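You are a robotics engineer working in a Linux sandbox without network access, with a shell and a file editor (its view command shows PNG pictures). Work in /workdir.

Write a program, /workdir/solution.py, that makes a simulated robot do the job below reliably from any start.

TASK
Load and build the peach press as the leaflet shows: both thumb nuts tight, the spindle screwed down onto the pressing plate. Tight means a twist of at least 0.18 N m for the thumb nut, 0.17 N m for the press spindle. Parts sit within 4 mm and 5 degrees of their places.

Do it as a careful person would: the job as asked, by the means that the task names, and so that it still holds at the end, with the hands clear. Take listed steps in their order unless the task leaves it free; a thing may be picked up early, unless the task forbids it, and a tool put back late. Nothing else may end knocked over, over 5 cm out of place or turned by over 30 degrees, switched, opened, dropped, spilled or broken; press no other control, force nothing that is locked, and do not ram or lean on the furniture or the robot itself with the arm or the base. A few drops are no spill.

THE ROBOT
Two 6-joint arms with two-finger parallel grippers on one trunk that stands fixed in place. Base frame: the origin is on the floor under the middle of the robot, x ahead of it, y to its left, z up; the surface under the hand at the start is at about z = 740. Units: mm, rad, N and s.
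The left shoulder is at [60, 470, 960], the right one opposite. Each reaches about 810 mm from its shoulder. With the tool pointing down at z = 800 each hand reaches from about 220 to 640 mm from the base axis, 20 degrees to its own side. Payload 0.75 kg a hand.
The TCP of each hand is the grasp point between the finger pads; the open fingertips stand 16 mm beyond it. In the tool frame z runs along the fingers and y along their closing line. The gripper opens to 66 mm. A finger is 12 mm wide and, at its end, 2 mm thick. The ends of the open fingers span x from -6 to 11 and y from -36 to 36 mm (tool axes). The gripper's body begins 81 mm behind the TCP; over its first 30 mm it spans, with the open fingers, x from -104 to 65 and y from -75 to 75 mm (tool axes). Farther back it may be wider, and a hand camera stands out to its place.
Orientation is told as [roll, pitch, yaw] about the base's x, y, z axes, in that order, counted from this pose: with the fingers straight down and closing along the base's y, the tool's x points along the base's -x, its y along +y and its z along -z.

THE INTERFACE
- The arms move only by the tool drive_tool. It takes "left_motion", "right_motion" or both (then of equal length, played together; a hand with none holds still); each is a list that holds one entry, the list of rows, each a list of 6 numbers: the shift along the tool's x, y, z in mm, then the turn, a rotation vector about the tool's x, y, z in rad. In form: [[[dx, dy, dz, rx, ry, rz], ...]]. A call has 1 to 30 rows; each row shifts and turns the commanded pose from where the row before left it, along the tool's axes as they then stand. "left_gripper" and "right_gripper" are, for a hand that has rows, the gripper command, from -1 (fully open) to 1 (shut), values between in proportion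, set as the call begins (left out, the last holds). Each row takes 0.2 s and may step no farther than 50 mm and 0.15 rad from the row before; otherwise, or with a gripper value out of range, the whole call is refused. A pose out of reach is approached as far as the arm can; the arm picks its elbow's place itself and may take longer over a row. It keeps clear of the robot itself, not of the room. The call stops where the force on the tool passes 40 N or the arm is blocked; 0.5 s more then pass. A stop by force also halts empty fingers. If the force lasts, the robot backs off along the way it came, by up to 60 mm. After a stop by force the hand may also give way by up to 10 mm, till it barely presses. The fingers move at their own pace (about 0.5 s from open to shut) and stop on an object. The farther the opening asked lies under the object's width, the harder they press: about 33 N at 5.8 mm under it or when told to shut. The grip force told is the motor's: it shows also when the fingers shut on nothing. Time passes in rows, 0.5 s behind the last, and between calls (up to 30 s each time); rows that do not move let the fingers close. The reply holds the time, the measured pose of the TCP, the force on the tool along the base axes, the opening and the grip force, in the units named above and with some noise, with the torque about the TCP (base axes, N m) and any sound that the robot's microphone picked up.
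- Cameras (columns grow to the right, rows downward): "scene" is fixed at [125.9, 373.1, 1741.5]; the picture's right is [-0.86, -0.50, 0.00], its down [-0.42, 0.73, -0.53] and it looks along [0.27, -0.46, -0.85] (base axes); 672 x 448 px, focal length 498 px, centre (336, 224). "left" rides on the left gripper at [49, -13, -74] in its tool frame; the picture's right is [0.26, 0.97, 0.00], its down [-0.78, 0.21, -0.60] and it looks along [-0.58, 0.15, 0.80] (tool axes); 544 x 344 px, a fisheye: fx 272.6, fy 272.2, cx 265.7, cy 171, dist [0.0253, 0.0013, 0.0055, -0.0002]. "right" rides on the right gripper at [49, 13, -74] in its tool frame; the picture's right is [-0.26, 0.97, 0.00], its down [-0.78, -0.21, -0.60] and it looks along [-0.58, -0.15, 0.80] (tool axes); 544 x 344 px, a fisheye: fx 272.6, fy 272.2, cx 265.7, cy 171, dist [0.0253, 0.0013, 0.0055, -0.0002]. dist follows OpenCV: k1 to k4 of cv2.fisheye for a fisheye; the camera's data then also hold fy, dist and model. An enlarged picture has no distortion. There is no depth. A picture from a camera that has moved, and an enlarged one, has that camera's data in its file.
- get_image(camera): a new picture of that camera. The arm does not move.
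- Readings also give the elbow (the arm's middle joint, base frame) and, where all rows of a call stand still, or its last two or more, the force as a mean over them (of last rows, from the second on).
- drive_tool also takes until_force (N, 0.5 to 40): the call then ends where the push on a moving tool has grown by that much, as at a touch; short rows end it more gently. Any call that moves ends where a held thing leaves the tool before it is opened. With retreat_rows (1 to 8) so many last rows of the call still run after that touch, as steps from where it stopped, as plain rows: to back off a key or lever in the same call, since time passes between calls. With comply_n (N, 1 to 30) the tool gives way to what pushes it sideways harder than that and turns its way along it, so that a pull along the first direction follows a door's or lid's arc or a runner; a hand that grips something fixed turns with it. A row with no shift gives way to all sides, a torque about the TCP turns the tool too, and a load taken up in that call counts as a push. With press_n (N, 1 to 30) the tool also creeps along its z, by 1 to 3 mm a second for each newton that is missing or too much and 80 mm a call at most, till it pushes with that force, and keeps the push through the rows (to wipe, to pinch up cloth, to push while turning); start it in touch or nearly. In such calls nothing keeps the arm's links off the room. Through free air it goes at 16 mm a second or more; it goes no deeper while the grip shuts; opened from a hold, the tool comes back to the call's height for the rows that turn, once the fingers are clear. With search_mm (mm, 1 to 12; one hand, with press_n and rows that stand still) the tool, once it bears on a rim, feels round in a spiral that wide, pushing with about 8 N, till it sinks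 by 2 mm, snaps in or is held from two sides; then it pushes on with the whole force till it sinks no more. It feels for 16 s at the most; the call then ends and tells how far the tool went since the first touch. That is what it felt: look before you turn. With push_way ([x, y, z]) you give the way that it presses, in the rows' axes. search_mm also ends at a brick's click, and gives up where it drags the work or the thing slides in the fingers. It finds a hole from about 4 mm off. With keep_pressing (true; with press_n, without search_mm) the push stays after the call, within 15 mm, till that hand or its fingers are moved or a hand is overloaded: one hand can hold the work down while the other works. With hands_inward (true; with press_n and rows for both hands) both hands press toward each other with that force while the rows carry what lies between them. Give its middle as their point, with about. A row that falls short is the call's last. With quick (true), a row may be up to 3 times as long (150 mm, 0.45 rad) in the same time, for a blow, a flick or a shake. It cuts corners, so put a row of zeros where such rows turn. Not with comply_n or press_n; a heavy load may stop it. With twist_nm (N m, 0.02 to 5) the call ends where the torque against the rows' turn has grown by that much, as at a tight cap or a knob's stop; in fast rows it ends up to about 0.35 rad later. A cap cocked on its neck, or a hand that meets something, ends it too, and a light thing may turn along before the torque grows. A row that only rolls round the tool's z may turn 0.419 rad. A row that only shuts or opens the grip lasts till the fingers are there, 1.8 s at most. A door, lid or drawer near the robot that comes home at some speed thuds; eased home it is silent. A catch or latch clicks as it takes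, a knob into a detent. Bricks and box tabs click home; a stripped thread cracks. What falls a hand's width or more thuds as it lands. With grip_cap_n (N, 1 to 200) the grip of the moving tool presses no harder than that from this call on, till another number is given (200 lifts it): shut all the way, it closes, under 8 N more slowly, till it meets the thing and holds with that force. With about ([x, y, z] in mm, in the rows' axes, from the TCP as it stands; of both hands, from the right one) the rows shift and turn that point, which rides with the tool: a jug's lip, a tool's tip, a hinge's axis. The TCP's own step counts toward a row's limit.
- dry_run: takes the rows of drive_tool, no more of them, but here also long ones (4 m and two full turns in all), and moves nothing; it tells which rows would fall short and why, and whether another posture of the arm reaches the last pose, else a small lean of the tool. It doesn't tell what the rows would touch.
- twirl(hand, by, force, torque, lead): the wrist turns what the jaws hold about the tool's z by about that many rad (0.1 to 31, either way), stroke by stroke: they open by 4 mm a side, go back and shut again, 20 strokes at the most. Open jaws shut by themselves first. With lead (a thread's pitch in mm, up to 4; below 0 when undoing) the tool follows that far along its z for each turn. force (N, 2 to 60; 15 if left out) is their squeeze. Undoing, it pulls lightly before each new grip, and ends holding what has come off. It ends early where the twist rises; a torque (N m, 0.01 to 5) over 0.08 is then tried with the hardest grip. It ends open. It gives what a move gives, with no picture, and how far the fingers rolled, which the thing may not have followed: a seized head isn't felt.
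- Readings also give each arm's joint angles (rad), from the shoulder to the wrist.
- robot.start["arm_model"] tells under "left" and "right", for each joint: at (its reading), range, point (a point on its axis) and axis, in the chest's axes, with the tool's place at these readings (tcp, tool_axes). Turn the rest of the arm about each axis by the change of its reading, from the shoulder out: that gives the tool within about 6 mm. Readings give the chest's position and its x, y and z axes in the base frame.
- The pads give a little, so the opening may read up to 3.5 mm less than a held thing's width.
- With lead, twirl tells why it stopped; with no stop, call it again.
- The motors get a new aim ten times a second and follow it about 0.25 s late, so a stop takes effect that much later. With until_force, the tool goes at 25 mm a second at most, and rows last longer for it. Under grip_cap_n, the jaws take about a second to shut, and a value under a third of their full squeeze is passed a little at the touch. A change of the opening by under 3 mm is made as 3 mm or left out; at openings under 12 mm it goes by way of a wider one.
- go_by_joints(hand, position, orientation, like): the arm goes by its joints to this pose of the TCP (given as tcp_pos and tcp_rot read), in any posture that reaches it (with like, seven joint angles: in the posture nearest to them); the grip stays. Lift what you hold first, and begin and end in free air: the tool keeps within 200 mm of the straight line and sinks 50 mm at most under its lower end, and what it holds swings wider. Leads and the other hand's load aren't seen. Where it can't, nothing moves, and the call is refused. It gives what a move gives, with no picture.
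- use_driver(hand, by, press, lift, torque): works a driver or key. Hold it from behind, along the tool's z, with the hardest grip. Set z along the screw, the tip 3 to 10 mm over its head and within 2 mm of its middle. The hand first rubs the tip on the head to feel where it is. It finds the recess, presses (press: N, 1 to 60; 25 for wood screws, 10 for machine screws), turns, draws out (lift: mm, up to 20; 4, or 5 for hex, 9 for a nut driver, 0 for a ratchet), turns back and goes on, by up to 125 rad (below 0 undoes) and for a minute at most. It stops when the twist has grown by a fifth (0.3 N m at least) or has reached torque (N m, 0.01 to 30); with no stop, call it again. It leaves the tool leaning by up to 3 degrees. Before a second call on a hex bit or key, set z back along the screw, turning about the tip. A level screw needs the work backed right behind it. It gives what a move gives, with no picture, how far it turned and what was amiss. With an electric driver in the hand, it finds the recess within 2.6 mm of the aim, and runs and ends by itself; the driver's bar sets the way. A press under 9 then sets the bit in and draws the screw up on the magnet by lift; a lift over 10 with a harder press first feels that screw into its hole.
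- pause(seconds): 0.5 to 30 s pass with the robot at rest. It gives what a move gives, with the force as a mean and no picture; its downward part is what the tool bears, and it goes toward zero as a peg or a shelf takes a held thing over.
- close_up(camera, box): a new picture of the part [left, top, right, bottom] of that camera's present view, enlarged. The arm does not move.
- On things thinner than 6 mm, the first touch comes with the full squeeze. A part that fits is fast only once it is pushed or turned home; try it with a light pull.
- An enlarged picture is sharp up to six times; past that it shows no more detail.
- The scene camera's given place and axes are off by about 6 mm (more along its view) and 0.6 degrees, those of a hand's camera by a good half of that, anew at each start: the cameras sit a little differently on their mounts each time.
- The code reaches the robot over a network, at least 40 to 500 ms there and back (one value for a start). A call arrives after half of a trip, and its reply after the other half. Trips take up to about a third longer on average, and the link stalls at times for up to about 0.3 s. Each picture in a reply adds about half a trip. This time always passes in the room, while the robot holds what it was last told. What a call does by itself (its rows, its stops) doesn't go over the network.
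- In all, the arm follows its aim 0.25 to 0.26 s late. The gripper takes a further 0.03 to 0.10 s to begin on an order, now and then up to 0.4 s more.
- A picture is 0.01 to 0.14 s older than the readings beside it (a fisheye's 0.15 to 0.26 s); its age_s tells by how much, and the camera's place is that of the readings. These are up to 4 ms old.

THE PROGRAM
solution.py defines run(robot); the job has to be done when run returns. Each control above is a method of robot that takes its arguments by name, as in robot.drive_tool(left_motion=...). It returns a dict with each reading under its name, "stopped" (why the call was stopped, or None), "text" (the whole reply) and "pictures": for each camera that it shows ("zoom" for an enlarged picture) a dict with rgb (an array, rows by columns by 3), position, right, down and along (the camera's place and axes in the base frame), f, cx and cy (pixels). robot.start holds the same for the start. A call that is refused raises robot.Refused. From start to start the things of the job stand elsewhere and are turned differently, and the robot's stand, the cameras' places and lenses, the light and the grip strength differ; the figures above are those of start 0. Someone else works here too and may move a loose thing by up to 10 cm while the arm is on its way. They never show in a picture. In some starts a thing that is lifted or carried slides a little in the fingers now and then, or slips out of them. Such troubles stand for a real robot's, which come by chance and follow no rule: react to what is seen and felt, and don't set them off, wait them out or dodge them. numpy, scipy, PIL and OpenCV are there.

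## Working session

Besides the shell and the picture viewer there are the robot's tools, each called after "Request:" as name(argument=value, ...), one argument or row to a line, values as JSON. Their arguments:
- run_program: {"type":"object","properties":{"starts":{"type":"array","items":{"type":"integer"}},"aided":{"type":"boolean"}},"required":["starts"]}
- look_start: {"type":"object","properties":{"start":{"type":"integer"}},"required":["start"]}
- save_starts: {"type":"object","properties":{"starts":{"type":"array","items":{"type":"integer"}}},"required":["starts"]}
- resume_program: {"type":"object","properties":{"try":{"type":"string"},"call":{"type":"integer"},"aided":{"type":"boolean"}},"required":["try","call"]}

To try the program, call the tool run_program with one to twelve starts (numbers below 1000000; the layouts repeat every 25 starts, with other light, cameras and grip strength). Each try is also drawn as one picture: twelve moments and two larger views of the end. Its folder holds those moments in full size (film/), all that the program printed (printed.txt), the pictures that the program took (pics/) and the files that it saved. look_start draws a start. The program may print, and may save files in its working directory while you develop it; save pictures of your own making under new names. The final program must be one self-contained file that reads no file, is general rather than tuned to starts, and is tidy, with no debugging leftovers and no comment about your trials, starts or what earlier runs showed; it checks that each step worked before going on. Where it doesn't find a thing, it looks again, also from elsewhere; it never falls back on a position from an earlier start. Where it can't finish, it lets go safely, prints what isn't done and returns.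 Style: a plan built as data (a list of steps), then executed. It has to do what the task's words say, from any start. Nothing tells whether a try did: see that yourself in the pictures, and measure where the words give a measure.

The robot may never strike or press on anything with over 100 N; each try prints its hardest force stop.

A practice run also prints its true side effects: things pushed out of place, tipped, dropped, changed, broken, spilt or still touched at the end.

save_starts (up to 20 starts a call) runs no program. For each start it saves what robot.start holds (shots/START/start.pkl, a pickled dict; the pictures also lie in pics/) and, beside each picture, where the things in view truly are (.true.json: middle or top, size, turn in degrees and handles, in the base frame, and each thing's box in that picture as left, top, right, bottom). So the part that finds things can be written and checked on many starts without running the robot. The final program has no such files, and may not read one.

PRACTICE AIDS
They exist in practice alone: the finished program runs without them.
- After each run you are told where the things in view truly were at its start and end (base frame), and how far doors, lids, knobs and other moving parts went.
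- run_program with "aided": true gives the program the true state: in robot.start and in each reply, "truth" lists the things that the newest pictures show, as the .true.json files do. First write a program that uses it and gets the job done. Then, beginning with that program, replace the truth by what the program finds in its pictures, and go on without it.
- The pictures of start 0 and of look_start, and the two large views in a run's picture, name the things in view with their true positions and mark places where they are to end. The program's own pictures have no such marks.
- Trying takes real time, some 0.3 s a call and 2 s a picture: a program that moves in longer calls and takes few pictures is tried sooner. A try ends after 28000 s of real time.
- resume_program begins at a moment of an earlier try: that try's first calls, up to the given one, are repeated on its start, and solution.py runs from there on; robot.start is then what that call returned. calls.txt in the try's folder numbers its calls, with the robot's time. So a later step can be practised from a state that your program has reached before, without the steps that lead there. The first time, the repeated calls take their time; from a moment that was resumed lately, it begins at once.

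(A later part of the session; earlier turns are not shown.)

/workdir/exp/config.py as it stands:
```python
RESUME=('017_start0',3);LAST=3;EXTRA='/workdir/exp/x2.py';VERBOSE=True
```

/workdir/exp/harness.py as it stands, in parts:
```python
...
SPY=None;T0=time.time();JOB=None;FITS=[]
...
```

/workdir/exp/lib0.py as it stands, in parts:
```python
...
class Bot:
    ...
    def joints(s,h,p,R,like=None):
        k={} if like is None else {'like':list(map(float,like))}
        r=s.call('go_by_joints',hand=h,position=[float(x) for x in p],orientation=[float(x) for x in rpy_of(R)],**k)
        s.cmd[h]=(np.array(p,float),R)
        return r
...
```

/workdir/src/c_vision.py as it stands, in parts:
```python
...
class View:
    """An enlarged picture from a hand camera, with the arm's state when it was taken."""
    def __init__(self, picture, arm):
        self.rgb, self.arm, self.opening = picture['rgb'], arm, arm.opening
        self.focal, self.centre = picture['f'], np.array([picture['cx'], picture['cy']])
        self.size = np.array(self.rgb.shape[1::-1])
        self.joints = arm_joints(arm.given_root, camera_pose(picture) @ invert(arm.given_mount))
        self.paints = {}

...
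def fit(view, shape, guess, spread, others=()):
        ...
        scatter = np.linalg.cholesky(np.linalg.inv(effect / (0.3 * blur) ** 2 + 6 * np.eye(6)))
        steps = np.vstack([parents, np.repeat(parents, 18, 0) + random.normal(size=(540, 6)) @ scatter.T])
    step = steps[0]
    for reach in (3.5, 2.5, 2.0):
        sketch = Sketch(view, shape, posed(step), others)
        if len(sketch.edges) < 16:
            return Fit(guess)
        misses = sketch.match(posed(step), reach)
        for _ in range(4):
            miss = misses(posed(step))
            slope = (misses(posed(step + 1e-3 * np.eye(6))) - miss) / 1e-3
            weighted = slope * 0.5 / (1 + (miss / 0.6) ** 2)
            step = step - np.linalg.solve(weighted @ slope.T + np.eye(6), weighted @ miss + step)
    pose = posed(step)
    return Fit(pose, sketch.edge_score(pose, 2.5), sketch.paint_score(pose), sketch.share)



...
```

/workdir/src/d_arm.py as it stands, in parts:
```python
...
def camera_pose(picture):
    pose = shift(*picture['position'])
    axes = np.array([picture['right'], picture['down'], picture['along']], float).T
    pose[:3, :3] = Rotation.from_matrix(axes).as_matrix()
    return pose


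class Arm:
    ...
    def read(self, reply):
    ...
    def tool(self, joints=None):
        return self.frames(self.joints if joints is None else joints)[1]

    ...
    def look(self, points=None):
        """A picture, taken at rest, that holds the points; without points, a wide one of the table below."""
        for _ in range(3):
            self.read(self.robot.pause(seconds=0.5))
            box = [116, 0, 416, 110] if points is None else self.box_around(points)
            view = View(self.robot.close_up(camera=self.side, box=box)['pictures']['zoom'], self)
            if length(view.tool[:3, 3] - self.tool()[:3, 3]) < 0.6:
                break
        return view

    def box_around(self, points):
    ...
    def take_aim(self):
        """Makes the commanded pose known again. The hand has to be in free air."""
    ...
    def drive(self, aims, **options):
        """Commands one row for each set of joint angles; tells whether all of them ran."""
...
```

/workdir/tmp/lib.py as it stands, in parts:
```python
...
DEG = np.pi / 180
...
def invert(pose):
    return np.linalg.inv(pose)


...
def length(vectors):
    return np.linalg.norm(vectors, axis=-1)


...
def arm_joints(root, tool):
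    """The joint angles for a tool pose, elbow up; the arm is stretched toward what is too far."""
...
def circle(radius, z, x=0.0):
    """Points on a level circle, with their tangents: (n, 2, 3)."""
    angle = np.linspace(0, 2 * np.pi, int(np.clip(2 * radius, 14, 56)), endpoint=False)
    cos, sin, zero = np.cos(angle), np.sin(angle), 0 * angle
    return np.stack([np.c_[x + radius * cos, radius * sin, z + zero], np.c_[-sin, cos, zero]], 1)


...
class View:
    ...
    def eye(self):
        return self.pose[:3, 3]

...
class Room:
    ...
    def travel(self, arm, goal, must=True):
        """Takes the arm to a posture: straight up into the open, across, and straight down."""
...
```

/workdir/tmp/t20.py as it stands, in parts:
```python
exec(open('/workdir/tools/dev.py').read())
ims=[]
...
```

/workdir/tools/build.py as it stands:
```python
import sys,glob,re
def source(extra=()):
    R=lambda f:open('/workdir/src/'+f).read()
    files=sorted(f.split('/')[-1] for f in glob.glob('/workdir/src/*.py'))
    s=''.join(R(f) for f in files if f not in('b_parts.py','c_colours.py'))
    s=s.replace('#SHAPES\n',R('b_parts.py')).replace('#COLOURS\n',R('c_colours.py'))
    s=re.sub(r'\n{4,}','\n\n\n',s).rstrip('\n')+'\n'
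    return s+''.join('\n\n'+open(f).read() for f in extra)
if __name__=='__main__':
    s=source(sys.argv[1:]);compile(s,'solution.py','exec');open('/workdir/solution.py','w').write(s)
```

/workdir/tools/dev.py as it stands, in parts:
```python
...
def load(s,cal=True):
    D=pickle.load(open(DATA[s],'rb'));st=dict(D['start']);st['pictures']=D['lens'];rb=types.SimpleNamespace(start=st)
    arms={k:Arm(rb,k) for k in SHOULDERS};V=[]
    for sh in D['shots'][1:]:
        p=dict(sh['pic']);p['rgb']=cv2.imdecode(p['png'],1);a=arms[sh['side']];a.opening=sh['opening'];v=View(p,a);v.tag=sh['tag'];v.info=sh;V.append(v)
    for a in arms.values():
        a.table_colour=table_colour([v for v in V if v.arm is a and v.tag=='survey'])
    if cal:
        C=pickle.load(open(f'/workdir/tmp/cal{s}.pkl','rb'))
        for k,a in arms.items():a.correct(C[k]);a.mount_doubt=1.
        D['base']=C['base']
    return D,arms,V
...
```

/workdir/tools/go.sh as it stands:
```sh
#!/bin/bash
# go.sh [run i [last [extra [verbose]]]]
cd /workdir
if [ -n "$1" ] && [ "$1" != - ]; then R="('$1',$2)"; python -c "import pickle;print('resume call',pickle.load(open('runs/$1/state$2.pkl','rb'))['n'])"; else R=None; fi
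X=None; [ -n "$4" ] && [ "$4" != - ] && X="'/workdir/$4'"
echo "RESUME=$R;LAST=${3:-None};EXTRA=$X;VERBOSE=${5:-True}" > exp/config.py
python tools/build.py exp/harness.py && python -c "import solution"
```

Request:
resume_program(
  try="017_start0",
  call=191,
  aided=true,
)

```text
start 0: the program ran to its end; ended at 384 s after 62 calls; force stops 0; side effects: none; picture: runs/026_start0/film.png
truly, at the start (base frame, mm): press base middle [418.0, -176.0, 811.0], turned 6.0 degrees; juice pan middle [427.0, 89.0, 753.0], turned -103.0 degrees; drain plate middle [681.0, 151.0, 764.0], turned -122.0 degrees; press sleeve middle [486.0, 281.0, 773.0], turned 105.0 degrees; peach ring middle [375.0, -426.0, 752.0], turned -87.0 degrees; divider plate middle [725.0, 224.0, 762.0], turned -122.0 degrees; peach ring middle [379.0, -502.0, 752.0], turned -87.0 degrees; pressing plate middle [636.0, 79.0, 779.0], turned -122.0 degrees; cross bar middle [523.0, -391.0, 752.0], turned 16.0 degrees; thumb nut middle [508.0, -296.0, 748.0], turned 1.0 degrees; press spindle middle [729.0, -533.0, 756.0], turned 26.0 degrees; fruit dish middle [377.0, -464.0, 744.0], turned -87.0 degrees; spindle rest middle [593.0, -490.0, 760.0], turned -95.0 degrees; plate board middle [681.0, 151.0, 750.0], turned -122.0 degrees
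truly, at the end (base frame, mm): press base middle [418.0, -176.0, 811.0], turned 6.0 degrees; juice pan middle [418.0, -177.0, 765.0], turned -67.0 degrees; drain plate middle [681.0, 151.0, 764.0], turned -122.0 degrees; press sleeve middle [486.0, 281.0, 773.0], turned 105.0 degrees; peach ring middle [375.0, -426.0, 752.0], turned -87.0 degrees; divider plate middle [725.0, 224.0, 762.0], turned -122.0 degrees; peach ring middle [379.0, -502.0, 752.0], turned -87.0 degrees; pressing plate middle [636.0, 79.0, 779.0], turned -122.0 degrees; cross bar middle [523.0, -391.0, 752.0], turned 16.0 degrees; thumb nut middle [657.0, -182.0, 748.0], turned 39.0 degrees; thumb nut middle [508.0, -296.0, 748.0], turned 1.0 degrees; press spindle middle [729.0, -533.0, 756.0], turned 26.0 degrees; fruit dish middle [377.0, -464.0, 744.0], turned -87.0 degrees; spindle rest middle [593.0, -490.0, 760.0], turned -95.0 degrees
[191 0s 0] == end
left 0 0 [(array([-0.1 ,  0.31,  0.02, -0.06,  0.03,  0.06]), array([ 0.27, -0.06,  0.18])), (array([-0.1 ,  0.31,  0.02, -0.05,  0.03,  0.07]), array([ 0.27, -0.06,  0.18]))]
left 0 1.5 [(array([-2.48,  0.47, -0.07, -0.02,  0.02, -0.09]), array([-2.31, -1.01,  0.17])), (array([-2.48,  0.53, -0.15, -0.02,  0.02, -0.09]), array([-2.31, -1.01,  0.27]))]
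left 0 -2.5 [(array([-1.39,  2.27,  1.7 , -0.1 ,  0.03, -0.04]), array([-2.  ,  2.45,  0.07])), (array([-1.39,  2.22,  1.78, -0.1 ,  0.02, -0.04]), array([-2.  ,  2.45, -0.03]))]
left 40 0 [(array([-0.62,  1.67, -0.08, -0.04,  0.07,  0.06]), array([ 0.31, -0.42,  1.71])), (array([-0.62,  1.67, -0.08, -0.05,  0.06,  0.06]), array([ 0.31, -0.42,  1.71]))]
left 40 2.8 [(array([-2.01,  1.68,  0.24, -0.06, -0.04, -0.07]), array([-2.24,  1.  , -0.94])), (array([-2.04,  1.68,  0.33, -0.06, -0.05, -0.07]), array([-2.24,  1.  , -1.04]))]
left 0 0 [(array([ 0.08,  0.16, -0.12, -0.04,  0.03,  0.05]), array([0.03, 0.08, 0.2 ])), (array([ 0.1 ,  0.09, -0.19, -0.04,  0.03,  0.05]), array([-0.07,  0.08,  0.2 ]))]
right 0 0 [(array([-0.22, -0.39,  0.04, -0.06,  0.03,  0.03]), array([-0.34, -0.12, -0.27])), (array([-0.22, -0.27, -0.12, -0.08,  0.04,  0.04]), array([-0.34, -0.12, -0.07]))]
right 0 1.5 [(array([-1.04, -0.19, -0.35, -0.04,  0.01, -0.  ]), array([-0.94,  0.57,  0.19])), (array([-1.14, -0.18, -0.34, -0.04,  0.01, -0.  ]), array([-1.04,  0.57,  0.19]))]
right 0 -2.5 [(array([-1.18,  0.93,  0.35, -0.06,  0.03, -0.  ]), array([0.36, 1.46, 0.34])), (array([-1.18,  0.93,  0.35, -0.06,  0.03, -0.01]), array([0.36, 1.46, 0.34]))]
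right 40 0 [(array([ 0.13,  0.49,  0.34,  0.06, -0.  , -0.  ]), array([ 0.45, -0.07,  0.4 ])), (array([ 0.13,  0.49,  0.34,  0.05,  0.  , -0.  ]), array([ 0.45, -0.07,  0.4 ]))]
right 40 2.8 [(array([-1.57, -0.03,  0.06, -0.1 , -0.02, -0.04]), array([-0.03,  1.57, -0.06])), (array([-1.57, -0.03,  0.06, -0.1 , -0.02, -0.04]), array([-0.03,  1.57, -0.06]))]
right 0 0 [(array([-0.13,  0.33, -0.1 ,  0.02,  0.03,  0.02]), array([ 0.16, -0.19,  0.27])), (array([-0.13,  0.33, -0.1 ,  0.02,  0.03,  0.02]), array([ 0.16, -0.19,  0.27]))]
4.35 times; it has an f, cx and cy of its own ['stopped', 'text', '4.35 times; it has an f, cx and cy of its own', 'truth', 'pictures']
```

```bash
cd /workdir && python - <<'EOF'
def sub(f,a,b,c=1):
    s=open(f).read();assert a in s,(f,a);open(f,'w').write(s.replace(a,b,c))
sub('src/c_vision.py',"        self.joints = arm_joints(arm.given_root, camera_pose(picture) @ invert(arm.given_mount))\n        self.paints = {}","        self.joints, self.paints = arm.joints, {}")
sub('src/d_arm.py','''        for _ in range(3):
            self.read(self.robot.pause(seconds=0.5))
            box = [116, 0, 416, 110] if points is None else self.box_around(points)
            view = View(self.robot.close_up(camera=self.side, box=box)['pictures']['zoom'], self)
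            if length(view.tool[:3, 3] - self.tool()[:3, 3]) < 0.6:
                break
        return view
''','''        for _ in range(4):
            before = self.tool()
            self.read(self.robot.pause(seconds=0.5))
            if length(before[:3, 3] - self.tool()[:3, 3]) < 0.8:
                break
        box = [116, 0, 416, 110] if points is None else self.box_around(points)
        return View(self.robot.close_up(camera=self.side, box=box)['pictures']['zoom'], self)
''')
sub('tools/dev.py',"v=View(p,a);","a.joints=arm_joints(a.given_root,camera_pose(p)@invert(a.given_mount));v=View(p,a);")
EOF
cat > exp/x3.py <<'EOF'
arm=job.arms[0];OUT=[]
for q in ([-0.49,1.0,0.82,0.04,0.6,0.08],[-0.3,0.45,1.7,0.04,0.9,0.08]):
    job.room.travel(arm,np.array(q));arm.take_aim();a0=arm.aim.copy();rec=[]
    B=np.array([.5,1.6,1.0,.6,.6,.6])*DEG
    def go(u,rows=1):
        arm.drive(np.array([a0+u*B]*rows));rec.append(('d',SPY.t,arm.aim.copy(),arm.joints.copy()))
    def wait(n):
        for i in range(n):arm.read(robot.pause(seconds=.5+i));rec.append(('p',SPY.t,arm.aim.copy(),arm.joints.copy()))
    for u in np.arange(.1,1.45,.1):go(u)
    wait(4)
    for u in np.arange(1.5,1.75,.1):go(u)
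    for u in np.r_[1,.5,np.arange(.2,-1.05,-.1)]:go(u)
    wait(4)
    for u in (-1.05,-1.1,-1.15,-1.2):go(u)
    for u in (1.0,1.1,1.3,-1,-1.1,1.5,1.55):go(u);wait(1)
    OUT.append(rec)
pickle.dump(OUT,open('fric.pkl','wb'))
EOF
tools/go.sh 017_start0 3 3 exp/x3.py
```

```text
resume call 191
```

Request:
resume_program(
  try="017_start0",
  call=191,
  aided=true,
)

```text
start 0: the program ran to its end; ended at 279 s after 2 calls; force stops 0; side effects: none; picture: runs/027_start0/film.png
truly, at the start (base frame, mm): press base middle [418.0, -176.0, 811.0], turned 6.0 degrees; juice pan middle [427.0, 89.0, 753.0], turned -103.0 degrees; drain plate middle [681.0, 151.0, 764.0], turned -122.0 degrees; press sleeve middle [486.0, 281.0, 773.0], turned 105.0 degrees; peach ring middle [375.0, -426.0, 752.0], turned -87.0 degrees; divider plate middle [725.0, 224.0, 762.0], turned -122.0 degrees; peach ring middle [379.0, -502.0, 752.0], turned -87.0 degrees; pressing plate middle [636.0, 79.0, 779.0], turned -122.0 degrees; cross bar middle [523.0, -391.0, 752.0], turned 16.0 degrees; thumb nut middle [508.0, -296.0, 748.0], turned 1.0 degrees; press spindle middle [729.0, -533.0, 756.0], turned 26.0 degrees; fruit dish middle [377.0, -464.0, 744.0], turned -87.0 degrees; spindle rest middle [593.0, -490.0, 760.0], turned -95.0 degrees; plate board middle [681.0, 151.0, 750.0], turned -122.0 degrees
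truly, at the end (base frame, mm): press base middle [418.0, -176.0, 811.0], turned 6.0 degrees; juice pan middle [418.0, -177.0, 765.0], turned -67.0 degrees; drain plate middle [681.0, 151.0, 764.0], turned -122.0 degrees; press sleeve middle [486.0, 281.0, 773.0], turned 105.0 degrees; peach ring middle [375.0, -426.0, 752.0], turned -87.0 degrees; divider plate middle [725.0, 224.0, 762.0], turned -122.0 degrees; peach ring middle [379.0, -502.0, 752.0], turned -87.0 degrees; pressing plate middle [636.0, 79.0, 779.0], turned -122.0 degrees; cross bar middle [523.0, -391.0, 752.0], turned 16.0 degrees; thumb nut middle [657.0, -182.0, 748.0], turned 39.0 degrees; thumb nut middle [508.0, -296.0, 748.0], turned 1.0 degrees; press spindle middle [729.0, -533.0, 756.0], turned 26.0 degrees; plate board middle [681.0, 151.0, 750.0], turned -122.0 degrees; fruit dish middle [377.0, -464.0, 744.0], turned -87.0 degrees; spindle rest middle [593.0, -490.0, 760.0], turned -95.0 degrees; leaflet middle [817.0, -213.0, 873.0], turned -91.0 degrees
[191 0s 0] == end
[193 278s 3] Traceback (most recent call last):
  File "solution.py", line 1862, in run
    if EXTRA:exec(open(EXTRA).read(),globals(),dict(job=job,robot=SPY))
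             ~~~~^^^^^^^^^^^^^^^^^^^^^^^^^^^^^^^^^^^^^^^^^^^^^^^^^^^^^^
  File "<string>", line 9, in <module>
  File "<string>", line 6, in go
NameError: name 'arm' is not defined. Did you mean: 'Arm'?
```

```bash
cd /workdir && cat > tmp/plot.py <<'EOF'
import numpy as np,cv2
def plot(series,W=420,H=240,title=''):
    im=np.full((H,W,3),255,np.uint8);X=np.concatenate([s[0] for s in series]);Y=np.concatenate([s[1] for s in series])
    x0,x1,y0,y1=X.min(),X.max(),Y.min(),Y.max();y1+=1e-9
    P=lambda x,y:(int(30+(x-x0)/(x1-x0)*(W-40)),int(H-15-(y-y0)/(y1-y0)*(H-30)))
    for s,c in zip(series,[(200,0,0),(0,0,220),(0,150,0),(0,0,0)]*3):
        p=[P(x,y) for x,y in zip(s[0],s[1])]
        if len(s)<3:
            for a,b in zip(p,p[1:]):cv2.line(im,a,b,c,1,cv2.LINE_AA)
        for a in p:cv2.circle(im,a,1,c,-1)
    cv2.putText(im,f'{title} y {y0:.2f}..{y1:.2f} x {x0:.1f}..{x1:.1f}',(2,11),0,.4,(0,0,0));return im
EOF
cat > tmp/t21.py <<'EOF'
import pickle,sys;sys.path.insert(0,'/workdir/tmp')
from plot import *
O=pickle.load(open('/workdir/runs/027_start0/fric.pkl','rb'));rows=[]
for rec in O:
    A=np.degrees([r[2] for r in rec]);J=np.degrees([r[3] for r in rec]);n=np.arange(len(A))
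    ims=[plot([(n,A[:,j]-J[0,j]),(n,J[:,j]-J[0,j])],title=f'q{j+1}') for j in range(6)]
    rows+=[np.hstack(ims[:3]),np.hstack(ims[3:])]
cv2.imwrite('/workdir/tmp/m.png',np.vstack(rows))
EOF
python tmp/t21.py
```

```text
Traceback (most recent call last):
  File "/workdir/tmp/t21.py", line 3, in <module>
    O=pickle.load(open('/workdir/runs/027_start0/fric.pkl','rb'));rows=[]
                  ~~~~^^^^^^^^^^^^^^^^^^^^^^^^^^^^^^^^^^^^^^^^^^
FileNotFoundError: [Errno 2] No such file or directory: '/workdir/runs/027_start0/fric.pkl'
```

View /workdir/tmp/m.png

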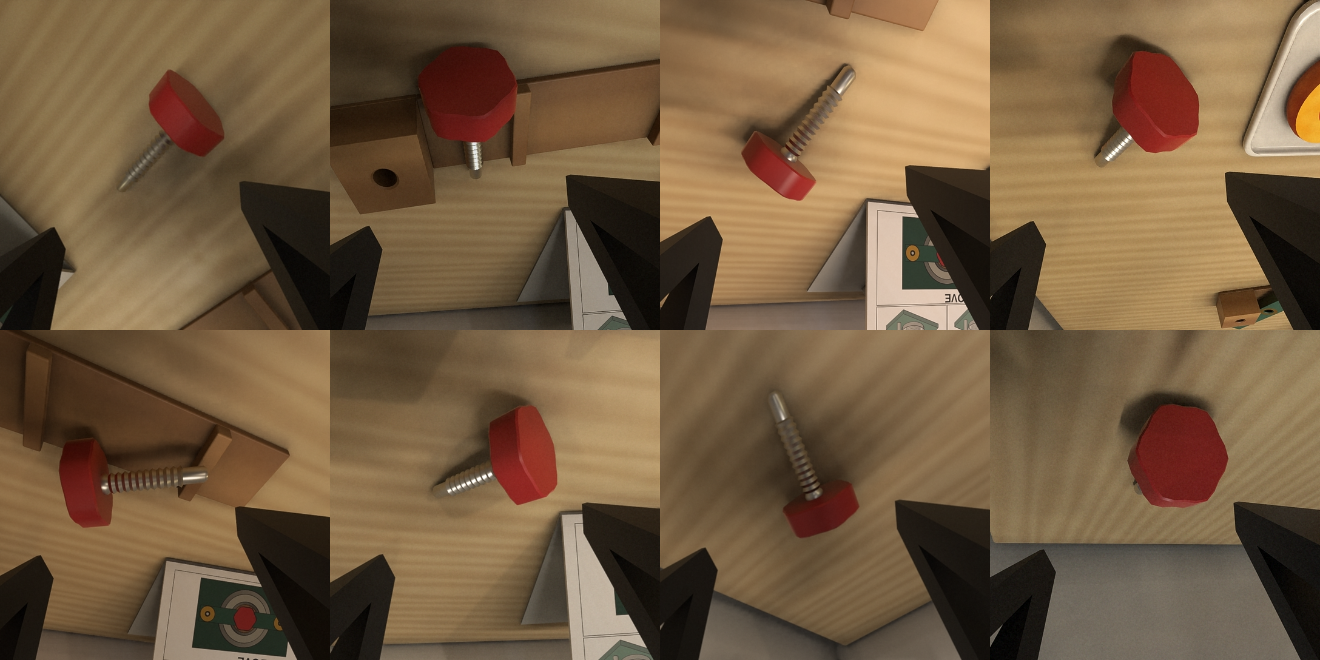

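```bash
cd /workdir && sed -i 's/exec(open(EXTRA).read(),globals(),dict(job=job,robot=SPY))/exec(open(EXTRA).read(),dict(globals(),job=job,robot=SPY))/' exp/harness.py && tools/go.sh 017_start0 3 3 exp/x3.py; sed -i 's/027_/028_/' tmp/t21.py; rm tmp/m.png
```

```text
resume call 191
```

Request:
resume_program(
  try="017_start0",
  call=191,
  aided=true,
)

```text
start 0: the program ran to its end; ended at 338 s after 47 calls; force stops 0; side effects: none; picture: runs/028_start0/film.png
truly, at the start (base frame, mm): press base middle [418.0, -176.0, 811.0], turned 6.0 degrees; juice pan middle [427.0, 89.0, 753.0], turned -103.0 degrees; drain plate middle [681.0, 151.0, 764.0], turned -122.0 degrees; press sleeve middle [486.0, 281.0, 773.0], turned 105.0 degrees; peach ring middle [375.0, -426.0, 752.0], turned -87.0 degrees; divider plate middle [725.0, 224.0, 762.0], turned -122.0 degrees; peach ring middle [379.0, -502.0, 752.0], turned -87.0 degrees; pressing plate middle [636.0, 79.0, 779.0], turned -122.0 degrees; cross bar middle [523.0, -391.0, 752.0], turned 16.0 degrees; thumb nut middle [508.0, -296.0, 748.0], turned 1.0 degrees; press spindle middle [729.0, -533.0, 756.0], turned 26.0 degrees; fruit dish middle [377.0, -464.0, 744.0], turned -87.0 degrees; spindle rest middle [593.0, -490.0, 760.0], turned -95.0 degrees; plate board middle [681.0, 151.0, 750.0], turned -122.0 degrees
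truly, at the end (base frame, mm): press base middle [418.0, -176.0, 811.0], turned 6.0 degrees; juice pan middle [418.0, -177.0, 765.0], turned -67.0 degrees; press sleeve middle [486.0, 281.0, 773.0], turned 105.0 degrees; peach ring middle [375.0, -426.0, 752.0], turned -87.0 degrees; divider plate middle [725.0, 224.0, 762.0], turned -122.0 degrees; peach ring middle [379.0, -502.0, 752.0], turned -87.0 degrees; pressing plate middle [636.0, 79.0, 779.0], turned -122.0 degrees; cross bar middle [523.0, -391.0, 752.0], turned 16.0 degrees; thumb nut middle [657.0, -182.0, 748.0], turned 39.0 degrees; thumb nut middle [508.0, -296.0, 748.0], turned 1.0 degrees; press spindle middle [729.0, -533.0, 756.0], turned 26.0 degrees; plate board middle [681.0, 151.0, 750.0], turned -122.0 degrees; fruit dish middle [377.0, -464.0, 744.0], turned -87.0 degrees; spindle rest middle [593.0, -490.0, 760.0], turned -95.0 degrees; leaflet middle [817.0, -213.0, 873.0], turned -91.0 degrees
[191 0s 0] == end
[238 337s 32] Traceback (most recent call last):
  File "solution.py", line 1862, in run
    if EXTRA:exec(open(EXTRA).read(),dict(globals(),job=job,robot=SPY))
             ~~~~^^^^^^^^^^^^^^^^^^^^^^^^^^^^^^^^^^^^^^^^^^^^^^^^^^^^^^
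  File "<string>", line 15, in <module>
  File "<string>", line 6, in go
  File "solution.py", line 725, in drive
    reply = self.read(self.robot.drive_tool(**{self.side + '_motion': [rows]}, **options))
                      ~~~~~~~~~~~~~~~~~~~~~^^^^^^^^^^^^^^^^^^^^^^^^^^^^^^^^^^^^^^^^^^^^^^
  File "solution.py", line 1789, in g
    s.n+=1;r=f(**a);s.t=r.get('t',s.t);s.last=r
             ~^^^^^
           ~~~~~~~~~~~~^^
Refused: row 1 steps farther than a row can; nothing moved
```

```bash
cd /workdir && python tmp/t21.py
```

```text
Traceback (most recent call last):
  File "/workdir/tmp/t21.py", line 3, in <module>
    O=pickle.load(open('/workdir/runs/028_start0/fric.pkl','rb'));rows=[]
                  ~~~~^^^^^^^^^^^^^^^^^^^^^^^^^^^^^^^^^^^^^^^^^^
FileNotFoundError: [Errno 2] No such file or directory: '/workdir/runs/028_start0/fric.pkl'
```

View /workdir/tmp/m.png

```text
The path /workdir/tmp/m.png does not exist. Please provide a valid path.
```

```bash
cd /workdir && sed -i 's/arm.drive(np.array(\[a0+u\*B\]\*rows))/arm.drive(np.array([(arm.aim+a0+u*B)\/2]*int(np.abs(a0+u*B-arm.aim).max()>1.5*DEG)+[a0+u*B]*rows))/' exp/x3.py; sed -i 's/028_/029_/' tmp/t21.py
```

```text
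(no output)
```

Request:
resume_program(
  try="017_start0",
  call=191,
  aided=true,
)

```text
start 0: the program ran to its end; ended at 434 s after 120 calls; force stops 0; side effects: none; picture: runs/029_start0/film.png
truly, at the start (base frame, mm): press base middle [418.0, -176.0, 811.0], turned 6.0 degrees; juice pan middle [427.0, 89.0, 753.0], turned -103.0 degrees; drain plate middle [681.0, 151.0, 764.0], turned -122.0 degrees; press sleeve middle [486.0, 281.0, 773.0], turned 105.0 degrees; peach ring middle [375.0, -426.0, 752.0], turned -87.0 degrees; divider plate middle [725.0, 224.0, 762.0], turned -122.0 degrees; peach ring middle [379.0, -502.0, 752.0], turned -87.0 degrees; pressing plate middle [636.0, 79.0, 779.0], turned -122.0 degrees; cross bar middle [523.0, -391.0, 752.0], turned 16.0 degrees; thumb nut middle [508.0, -296.0, 748.0], turned 1.0 degrees; press spindle middle [729.0, -533.0, 756.0], turned 26.0 degrees; fruit dish middle [377.0, -464.0, 744.0], turned -87.0 degrees; spindle rest middle [593.0, -490.0, 760.0], turned -95.0 degrees; plate board middle [681.0, 151.0, 750.0], turned -122.0 degrees
truly, at the end (base frame, mm): press base middle [418.0, -176.0, 811.0], turned 6.0 degrees; juice pan middle [418.0, -177.0, 765.0], turned -67.0 degrees; drain plate middle [681.0, 151.0, 764.0], turned -122.0 degrees; press sleeve middle [486.0, 281.0, 773.0], turned 105.0 degrees; peach ring middle [375.0, -426.0, 752.0], turned -87.0 degrees; divider plate middle [725.0, 224.0, 762.0], turned -122.0 degrees; peach ring middle [379.0, -502.0, 752.0], turned -87.0 degrees; pressing plate middle [636.0, 79.0, 779.0], turned -122.0 degrees; cross bar middle [523.0, -391.0, 752.0], turned 16.0 degrees; thumb nut middle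 [657.0, -182.0, 748.0], turned 39.0 degrees; thumb nut middle [508.0, -296.0, 748.0], turned 1.0 degrees; press spindle middle [729.0, -533.0, 756.0], turned 26.0 degrees; fruit dish middle [377.0, -464.0, 744.0], turned -87.0 degrees; plate board middle [681.0, 151.0, 750.0], turned -122.0 degrees; spindle rest middle [593.0, -490.0, 760.0], turned -95.0 degrees; leaflet middle [817.0, -213.0, 873.0], turned -91.0 degrees
[191 0s 0] == end
```

```bash
cd /workdir && python tmp/t21.py
```

```text
(no output)
```

View /workdir/tmp/m.png

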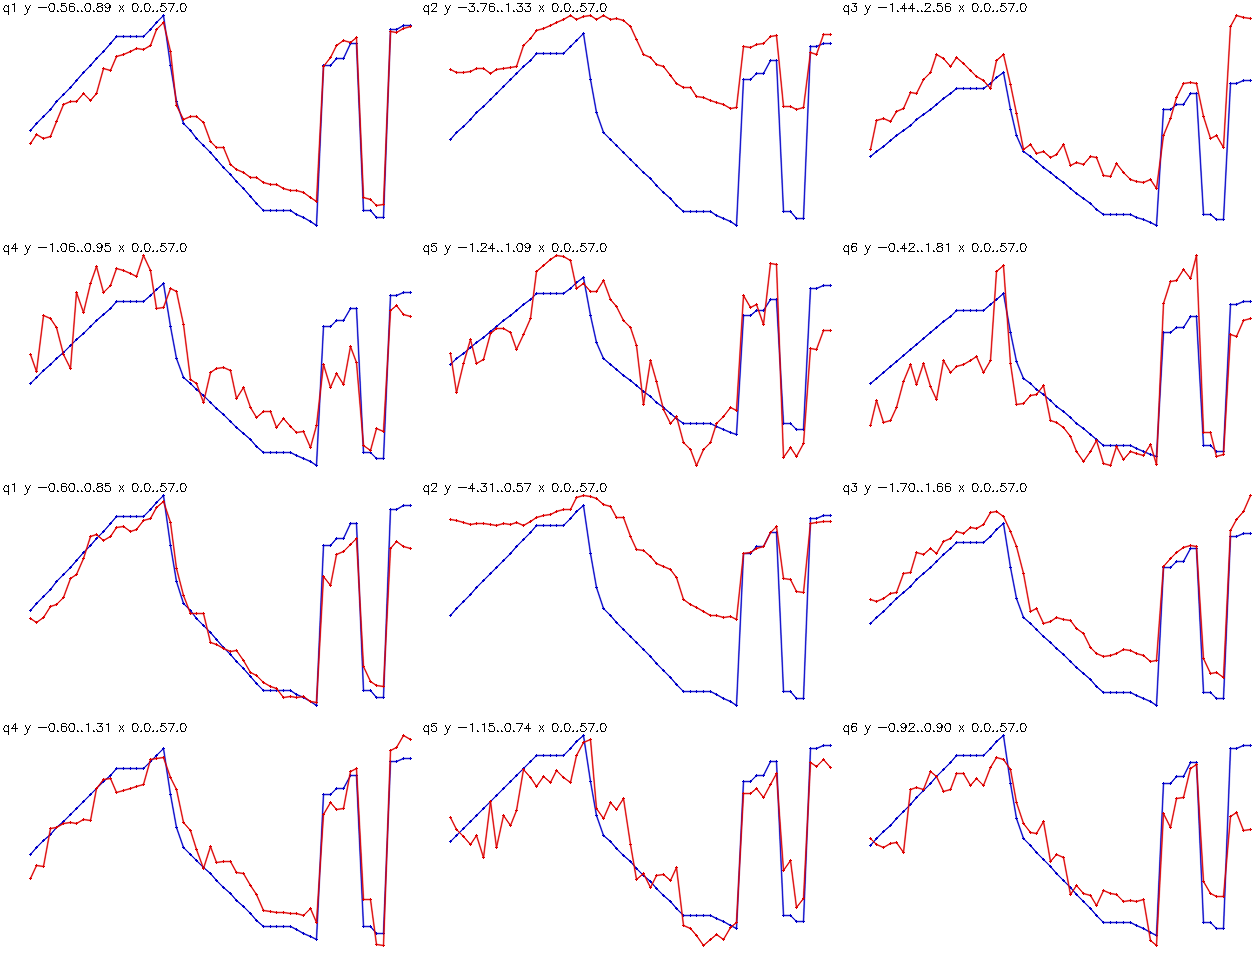

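```bash
cd /workdir && cat > exp/x3.py <<'EOF'
arm=job.arms[0]
job.room.travel(arm,np.array([-0.49,1.0,0.82,0.04,0.6,0.08]));arm.take_aim();a0=arm.aim.copy()
def p(t,r):
    arm.read(r);print(t,r['t'],r['left_tcp_pos'],r['left_tcp_rot'],r['left_joint angles'],np.round(arm.joints,3).tolist())
for i in range(6):p('p',robot.pause(seconds=.5))
for i in range(3):p('z',robot.drive_tool(left_motion=[[[0]*6]]))
for i in range(5):
    arm.drive(np.array([arm.aim+[0,0.2*DEG,0,0,0,0]]));p('d',SPY.last)
for i in range(4):p('p',robot.pause(seconds=2))
EOF
tools/go.sh 017_start0 3 3 exp/x3.py
```

```text
resume call 191
```

Request:
resume_program(
  try="017_start0",
  call=191,
  aided=true,
)

```text
start 0: the program ran to its end; ended at 306 s after 20 calls; force stops 0; side effects: none; picture: runs/030_start0/film.png
truly, at the start (base frame, mm): press base middle [418.0, -176.0, 811.0], turned 6.0 degrees; juice pan middle [427.0, 89.0, 753.0], turned -103.0 degrees; drain plate middle [681.0, 151.0, 764.0], turned -122.0 degrees; press sleeve middle [486.0, 281.0, 773.0], turned 105.0 degrees; peach ring middle [375.0, -426.0, 752.0], turned -87.0 degrees; divider plate middle [725.0, 224.0, 762.0], turned -122.0 degrees; peach ring middle [379.0, -502.0, 752.0], turned -87.0 degrees; pressing plate middle [636.0, 79.0, 779.0], turned -122.0 degrees; cross bar middle [523.0, -391.0, 752.0], turned 16.0 degrees; thumb nut middle [508.0, -296.0, 748.0], turned 1.0 degrees; press spindle middle [729.0, -533.0, 756.0], turned 26.0 degrees; fruit dish middle [377.0, -464.0, 744.0], turned -87.0 degrees; spindle rest middle [593.0, -490.0, 760.0], turned -95.0 degrees; plate board middle [681.0, 151.0, 750.0], turned -122.0 degrees
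truly, at the end (base frame, mm): press base middle [418.0, -176.0, 811.0], turned 6.0 degrees; juice pan middle [418.0, -177.0, 765.0], turned -67.0 degrees; drain plate middle [681.0, 151.0, 764.0], turned -122.0 degrees; press sleeve middle [486.0, 281.0, 773.0], turned 105.0 degrees; peach ring middle [375.0, -426.0, 752.0], turned -87.0 degrees; divider plate middle [725.0, 224.0, 762.0], turned -122.0 degrees; peach ring middle [379.0, -502.0, 752.0], turned -87.0 degrees; pressing plate middle [636.0, 79.0, 779.0], turned -122.0 degrees; cross bar middle [523.0, -391.0, 752.0], turned 16.0 degrees; thumb nut middle [657.0, -182.0, 748.0], turned 39.0 degrees; thumb nut middle [508.0, -296.0, 748.0], turned 1.0 degrees; press spindle middle [729.0, -533.0, 756.0], turned 26.0 degrees; plate board middle [681.0, 151.0, 750.0], turned -122.0 degrees; fruit dish middle [377.0, -464.0, 744.0], turned -87.0 degrees; spindle rest middle [593.0, -490.0, 760.0], turned -95.0 degrees; leaflet middle [817.0, -213.0, 873.0], turned -91.0 degrees
3]
p 281.1 [685.6, 139.9, 843.1] [0.124, -0.709, -0.646] [0.492, 1.011, 0.0, 0.812, -0.042, 0.602, -0.082] [-0.492, 1.008, 0.818, 0.041, 0.598, 0.083]
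p 282.4 [685.6, 139.9, 843.2] [0.124, -0.709, -0.646] [0.492, 1.011, 0.0, 0.812, -0.044, 0.602, -0.082] [-0.492, 1.008, 0.818, 0.041, 0.598, 0.083]
p 283.7 [685.6, 139.8, 843.3] [0.124, -0.709, -0.646] [0.492, 1.011, 0.0, 0.812, -0.044, 0.604, -0.082] [-0.492, 1.008, 0.817, 0.041, 0.599, 0.082]
p 284.9 [685.7, 139.8, 843.4] [0.124, -0.709, -0.646] [0.492, 1.011, 0.0, 0.812, -0.044, 0.604, -0.082] [-0.492, 1.008, 0.816, 0.041, 0.6, 0.083]
p 286.2 [685.9, 139.6, 843.8] [0.124, -0.709, -0.646] [0.492, 1.011, 0.0, 0.812, -0.044, 0.604, -0.082] [-0.492, 1.009, 0.813, 0.041, 0.602, 0.083]
z 287.2 [685.9, 139.6, 843.8] [0.124, -0.709, -0.646] [0.492, 1.011, 0.0, 0.812, -0.044, 0.604, -0.082] [-0.492, 1.009, 0.813, 0.041, 0.602, 0.083]
z 288.3 [685.9, 139.6, 843.8] [0.124, -0.709, -0.646] [0.492, 1.011, 0.0, 0.81, -0.044, 0.604, -0.082] [-0.492, 1.009, 0.813, 0.041, 0.602, 0.083]
z 289.3 [685.9, 139.5, 843.9] [0.124, -0.709, -0.646] [0.492, 1.011, 0.0, 0.81, -0.044, 0.604, -0.082] [-0.492, 1.009, 0.813, 0.041, 0.602, 0.082]
d 290.3 [685.9, 139.6, 843.9] [0.124, -0.709, -0.646] [0.492, 1.011, 0.0, 0.81, -0.044, 0.604, -0.082] [-0.492, 1.009, 0.813, 0.041, 0.602, 0.083]
d 291.3 [685.6, 139.7, 841.9] [0.126, -0.712, -0.646] [0.492, 1.011, 0.0, 0.819, -0.044, 0.593, -0.08] [-0.493, 1.008, 0.823, 0.046, 0.59, 0.078]
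d 292.3 [684.7, 140.2, 840.9] [0.124, -0.705, -0.646] [0.492, 1.011, 0.0, 0.819, -0.044, 0.599, -0.082] [-0.493, 1.009, 0.823, 0.043, 0.597, 0.082]
d 293.3 [684.8, 140.2, 840.9] [0.124, -0.705, -0.646] [0.492, 1.011, 0.0, 0.819, -0.044, 0.599, -0.082] [-0.492, 1.009, 0.822, 0.042, 0.597, 0.082]
d 294.3 [685.4, 139.8, 841.2] [0.124, -0.709, -0.646] [0.492, 1.012, 0.0, 0.819, -0.044, 0.595, -0.08] [-0.492, 1.01, 0.821, 0.042, 0.594, 0.082]
p 297.1 [685.1, 139.8, 840.0] [0.124, -0.709, -0.646] [0.492, 1.012, 0.0, 0.82, -0.044, 0.593, -0.08] [-0.493, 1.01, 0.824, 0.042, 0.59, 0.081]
p 299.9 [684.4, 140.1, 839.2] [0.124, -0.705, -0.646] [0.492, 1.012, 0.0, 0.822, -0.044, 0.595, -0.08] [-0.493, 1.01, 0.826, 0.043, 0.592, 0.081]
p 302.7 [684.3, 140.1, 838.9] [0.122, -0.703, -0.646] [0.492, 1.014, 0.0, 0.82, -0.044, 0.597, -0.08] [-0.492, 1.011, 0.824, 0.039, 0.596, 0.084]
p 305.5 [684.4, 140.2, 838.5] [0.122, -0.704, -0.644] [0.492, 1.014, 0.0, 0.82, -0.044, 0.597, -0.08] [-0.493, 1.011, 0.825, 0.042, 0.593, 0.081]
```

```bash
cd /workdir && cat > exp/x3.py <<'EOF'
arm=job.arms[0];OUT=[]
for q in ([-0.3,0.6,1.55,0.04,0.9,0.08],):
    job.room.travel(arm,np.array(q));arm.take_aim();a0=arm.aim.copy();rec=[]
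    def note(k):
        r=SPY.last;rec.append((k,SPY.t,arm.aim.copy(),arm.joints.copy(),r['left_joint angles'],r['left_ft_force'],r['left_ft_torque']))
    def go(a):arm.drive(np.array([a]));note('d')
    def wait(n):
        for i in range(n):arm.read(robot.pause(seconds=1));note('p')
    wait(4)
    for j,st,n in((1,.25,6),(4,.12,6),(2,.2,6),(0,.08,6)):
        for u in list(range(1,n+1))+list(range(n-2,-n-1,-2))+[0]:go(a0+np.eye(6)[j]*st*u*DEG)
        wait(3)
    OUT.append(rec)
pickle.dump(OUT,open('fric.pkl','wb'))
EOF
tools/go.sh 017_start0 3 3 exp/x3.py; cat > tmp/t21.py <<'EOF'
import pickle,sys;sys.path.insert(0,'/workdir/tmp')
from plot import *
O=pickle.load(open(f'/workdir/runs/{sys.argv[1]}_start0/fric.pkl','rb'));rows=[]
for rec in O:
    A=np.degrees([r[2] for r in rec]);J=np.degrees([r[3] for r in rec]);n=np.arange(len(A));R=np.degrees([r[4] for r in rec])[:,[0,1,3,4,5,6]]*[-1,1,1,-1,1,-1]
    ims=[plot([(n,A[:,j]-J[0,j]),(n,J[:,j]-J[0,j]),(n,R[:,j]-R[0,j])],W=640,H=220,title=f'q{j+1}') for j in range(6)]
    rows+=[np.hstack(ims[k:k+2]) for k in(0,2,4)]
cv2.imwrite('/workdir/tmp/m.png',np.vstack(rows))
EOF
```

```text
resume call 191
```

Request:
resume_program(
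  try="017_start0",
  call=191,
  aided=true,
)

```text
start 0: the program ran to its end; ended at 361 s after 71 calls; force stops 0; side effects: pp basket is still touched; picture: runs/031_start0/film.png
truly, at the start (base frame, mm): press base middle [418.0, -176.0, 811.0], turned 6.0 degrees; juice pan middle [427.0, 89.0, 753.0], turned -103.0 degrees; drain plate middle [681.0, 151.0, 764.0], turned -122.0 degrees; press sleeve middle [486.0, 281.0, 773.0], turned 105.0 degrees; peach ring middle [375.0, -426.0, 752.0], turned -87.0 degrees; divider plate middle [725.0, 224.0, 762.0], turned -122.0 degrees; peach ring middle [379.0, -502.0, 752.0], turned -87.0 degrees; pressing plate middle [636.0, 79.0, 779.0], turned -122.0 degrees; cross bar middle [523.0, -391.0, 752.0], turned 16.0 degrees; thumb nut middle [508.0, -296.0, 748.0], turned 1.0 degrees; press spindle middle [729.0, -533.0, 756.0], turned 26.0 degrees; fruit dish middle [377.0, -464.0, 744.0], turned -87.0 degrees; spindle rest middle [593.0, -490.0, 760.0], turned -95.0 degrees; plate board middle [681.0, 151.0, 750.0], turned -122.0 degrees
truly, at the end (base frame, mm): press base middle [418.0, -176.0, 811.0], turned 6.0 degrees; juice pan middle [418.0, -177.0, 765.0], turned -67.0 degrees; drain plate middle [681.0, 151.0, 764.0], turned -122.0 degrees; press sleeve middle [490.0, 283.0, 773.0], turned 101.0 degrees; peach ring middle [375.0, -426.0, 752.0], turned -87.0 degrees; divider plate middle [725.0, 224.0, 762.0], turned -122.0 degrees; peach ring middle [379.0, -502.0, 752.0], turned -87.0 degrees; pressing plate middle [636.0, 79.0, 779.0], turned -122.0 degrees; cross bar middle [523.0, -391.0, 752.0], turned 16.0 degrees; thumb nut middle [657.0, -182.0,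 748.0], turned 39.0 degrees; thumb nut middle [508.0, -296.0, 748.0], turned 1.0 degrees; press spindle middle [729.0, -533.0, 756.0], turned 26.0 degrees; fruit dish middle [377.0, -464.0, 744.0], turned -87.0 degrees; plate board middle [681.0, 151.0, 750.0], turned -122.0 degrees; spindle rest middle [593.0, -490.0, 760.0], turned -95.0 degrees; leaflet middle [817.0, -213.0, 873.0], turned -91.0 degrees
[191 0s 0] == end
```

```bash
cd /workdir && python tmp/t21.py 031
```

```text
(no output)
```

View /workdir/tmp/m.png

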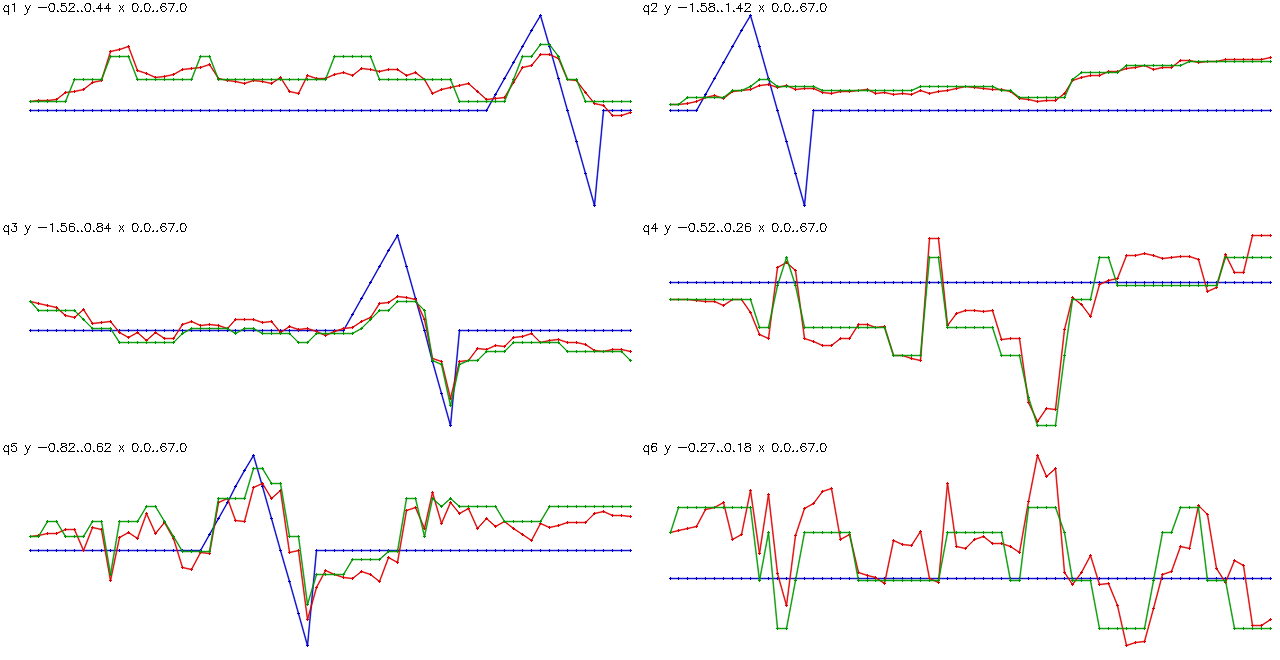

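```bash
cd /workdir && sed -i 's/\[-0.3,0.6,1.55,0.04,0.9,0.08\]/[0.0,0.45,1.5,0.04,1.0,0.08]/; s/for j,st,n in((1,.25,6),(4,.12,6),(2,.2,6),(0,.08,6))/for j,st,n in((5,.01,6),(1,.25,6),(4,.12,6),(2,.2,6))/' exp/x3.py
```

```text
(no output)
```

Request:
resume_program(
  try="017_start0",
  call=191,
  aided=true,
)

```text
start 0: the program ran to its end; ended at 359 s after 70 calls; force stops 0; side effects: none; picture: runs/032_start0/film.png
truly, at the start (base frame, mm): press base middle [418.0, -176.0, 811.0], turned 6.0 degrees; juice pan middle [427.0, 89.0, 753.0], turned -103.0 degrees; drain plate middle [681.0, 151.0, 764.0], turned -122.0 degrees; press sleeve middle [486.0, 281.0, 773.0], turned 105.0 degrees; peach ring middle [375.0, -426.0, 752.0], turned -87.0 degrees; divider plate middle [725.0, 224.0, 762.0], turned -122.0 degrees; peach ring middle [379.0, -502.0, 752.0], turned -87.0 degrees; pressing plate middle [636.0, 79.0, 779.0], turned -122.0 degrees; cross bar middle [523.0, -391.0, 752.0], turned 16.0 degrees; thumb nut middle [508.0, -296.0, 748.0], turned 1.0 degrees; press spindle middle [729.0, -533.0, 756.0], turned 26.0 degrees; fruit dish middle [377.0, -464.0, 744.0], turned -87.0 degrees; spindle rest middle [593.0, -490.0, 760.0], turned -95.0 degrees; plate board middle [681.0, 151.0, 750.0], turned -122.0 degrees
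truly, at the end (base frame, mm): press base middle [418.0, -176.0, 811.0], turned 6.0 degrees; juice pan middle [418.0, -177.0, 765.0], turned -67.0 degrees; drain plate middle [681.0, 151.0, 764.0], turned -122.0 degrees; press sleeve middle [486.0, 281.0, 773.0], turned 105.0 degrees; peach ring middle [375.0, -426.0, 752.0], turned -87.0 degrees; divider plate middle [725.0, 224.0, 762.0], turned -122.0 degrees; peach ring middle [379.0, -502.0, 752.0], turned -87.0 degrees; pressing plate middle [636.0, 79.0, 779.0], turned -122.0 degrees; cross bar middle [523.0, -391.0, 752.0], turned 16.0 degrees; thumb nut middle [657.0, -182.0, 748.0], turned 39.0 degrees; thumb nut middle [508.0, -296.0, 748.0], turned 1.0 degrees; press spindle middle [729.0, -533.0, 756.0], turned 26.0 degrees; fruit dish middle [377.0, -464.0, 744.0], turned -87.0 degrees; spindle rest middle [593.0, -490.0, 760.0], turned -95.0 degrees; plate board middle [681.0, 151.0, 750.0], turned -122.0 degrees; leaflet middle [817.0, -213.0, 873.0], turned -91.0 degrees
[191 0s 0] == end
```

```bash
cd /workdir && python tmp/t21.py 032
```

```text
(no output)
```

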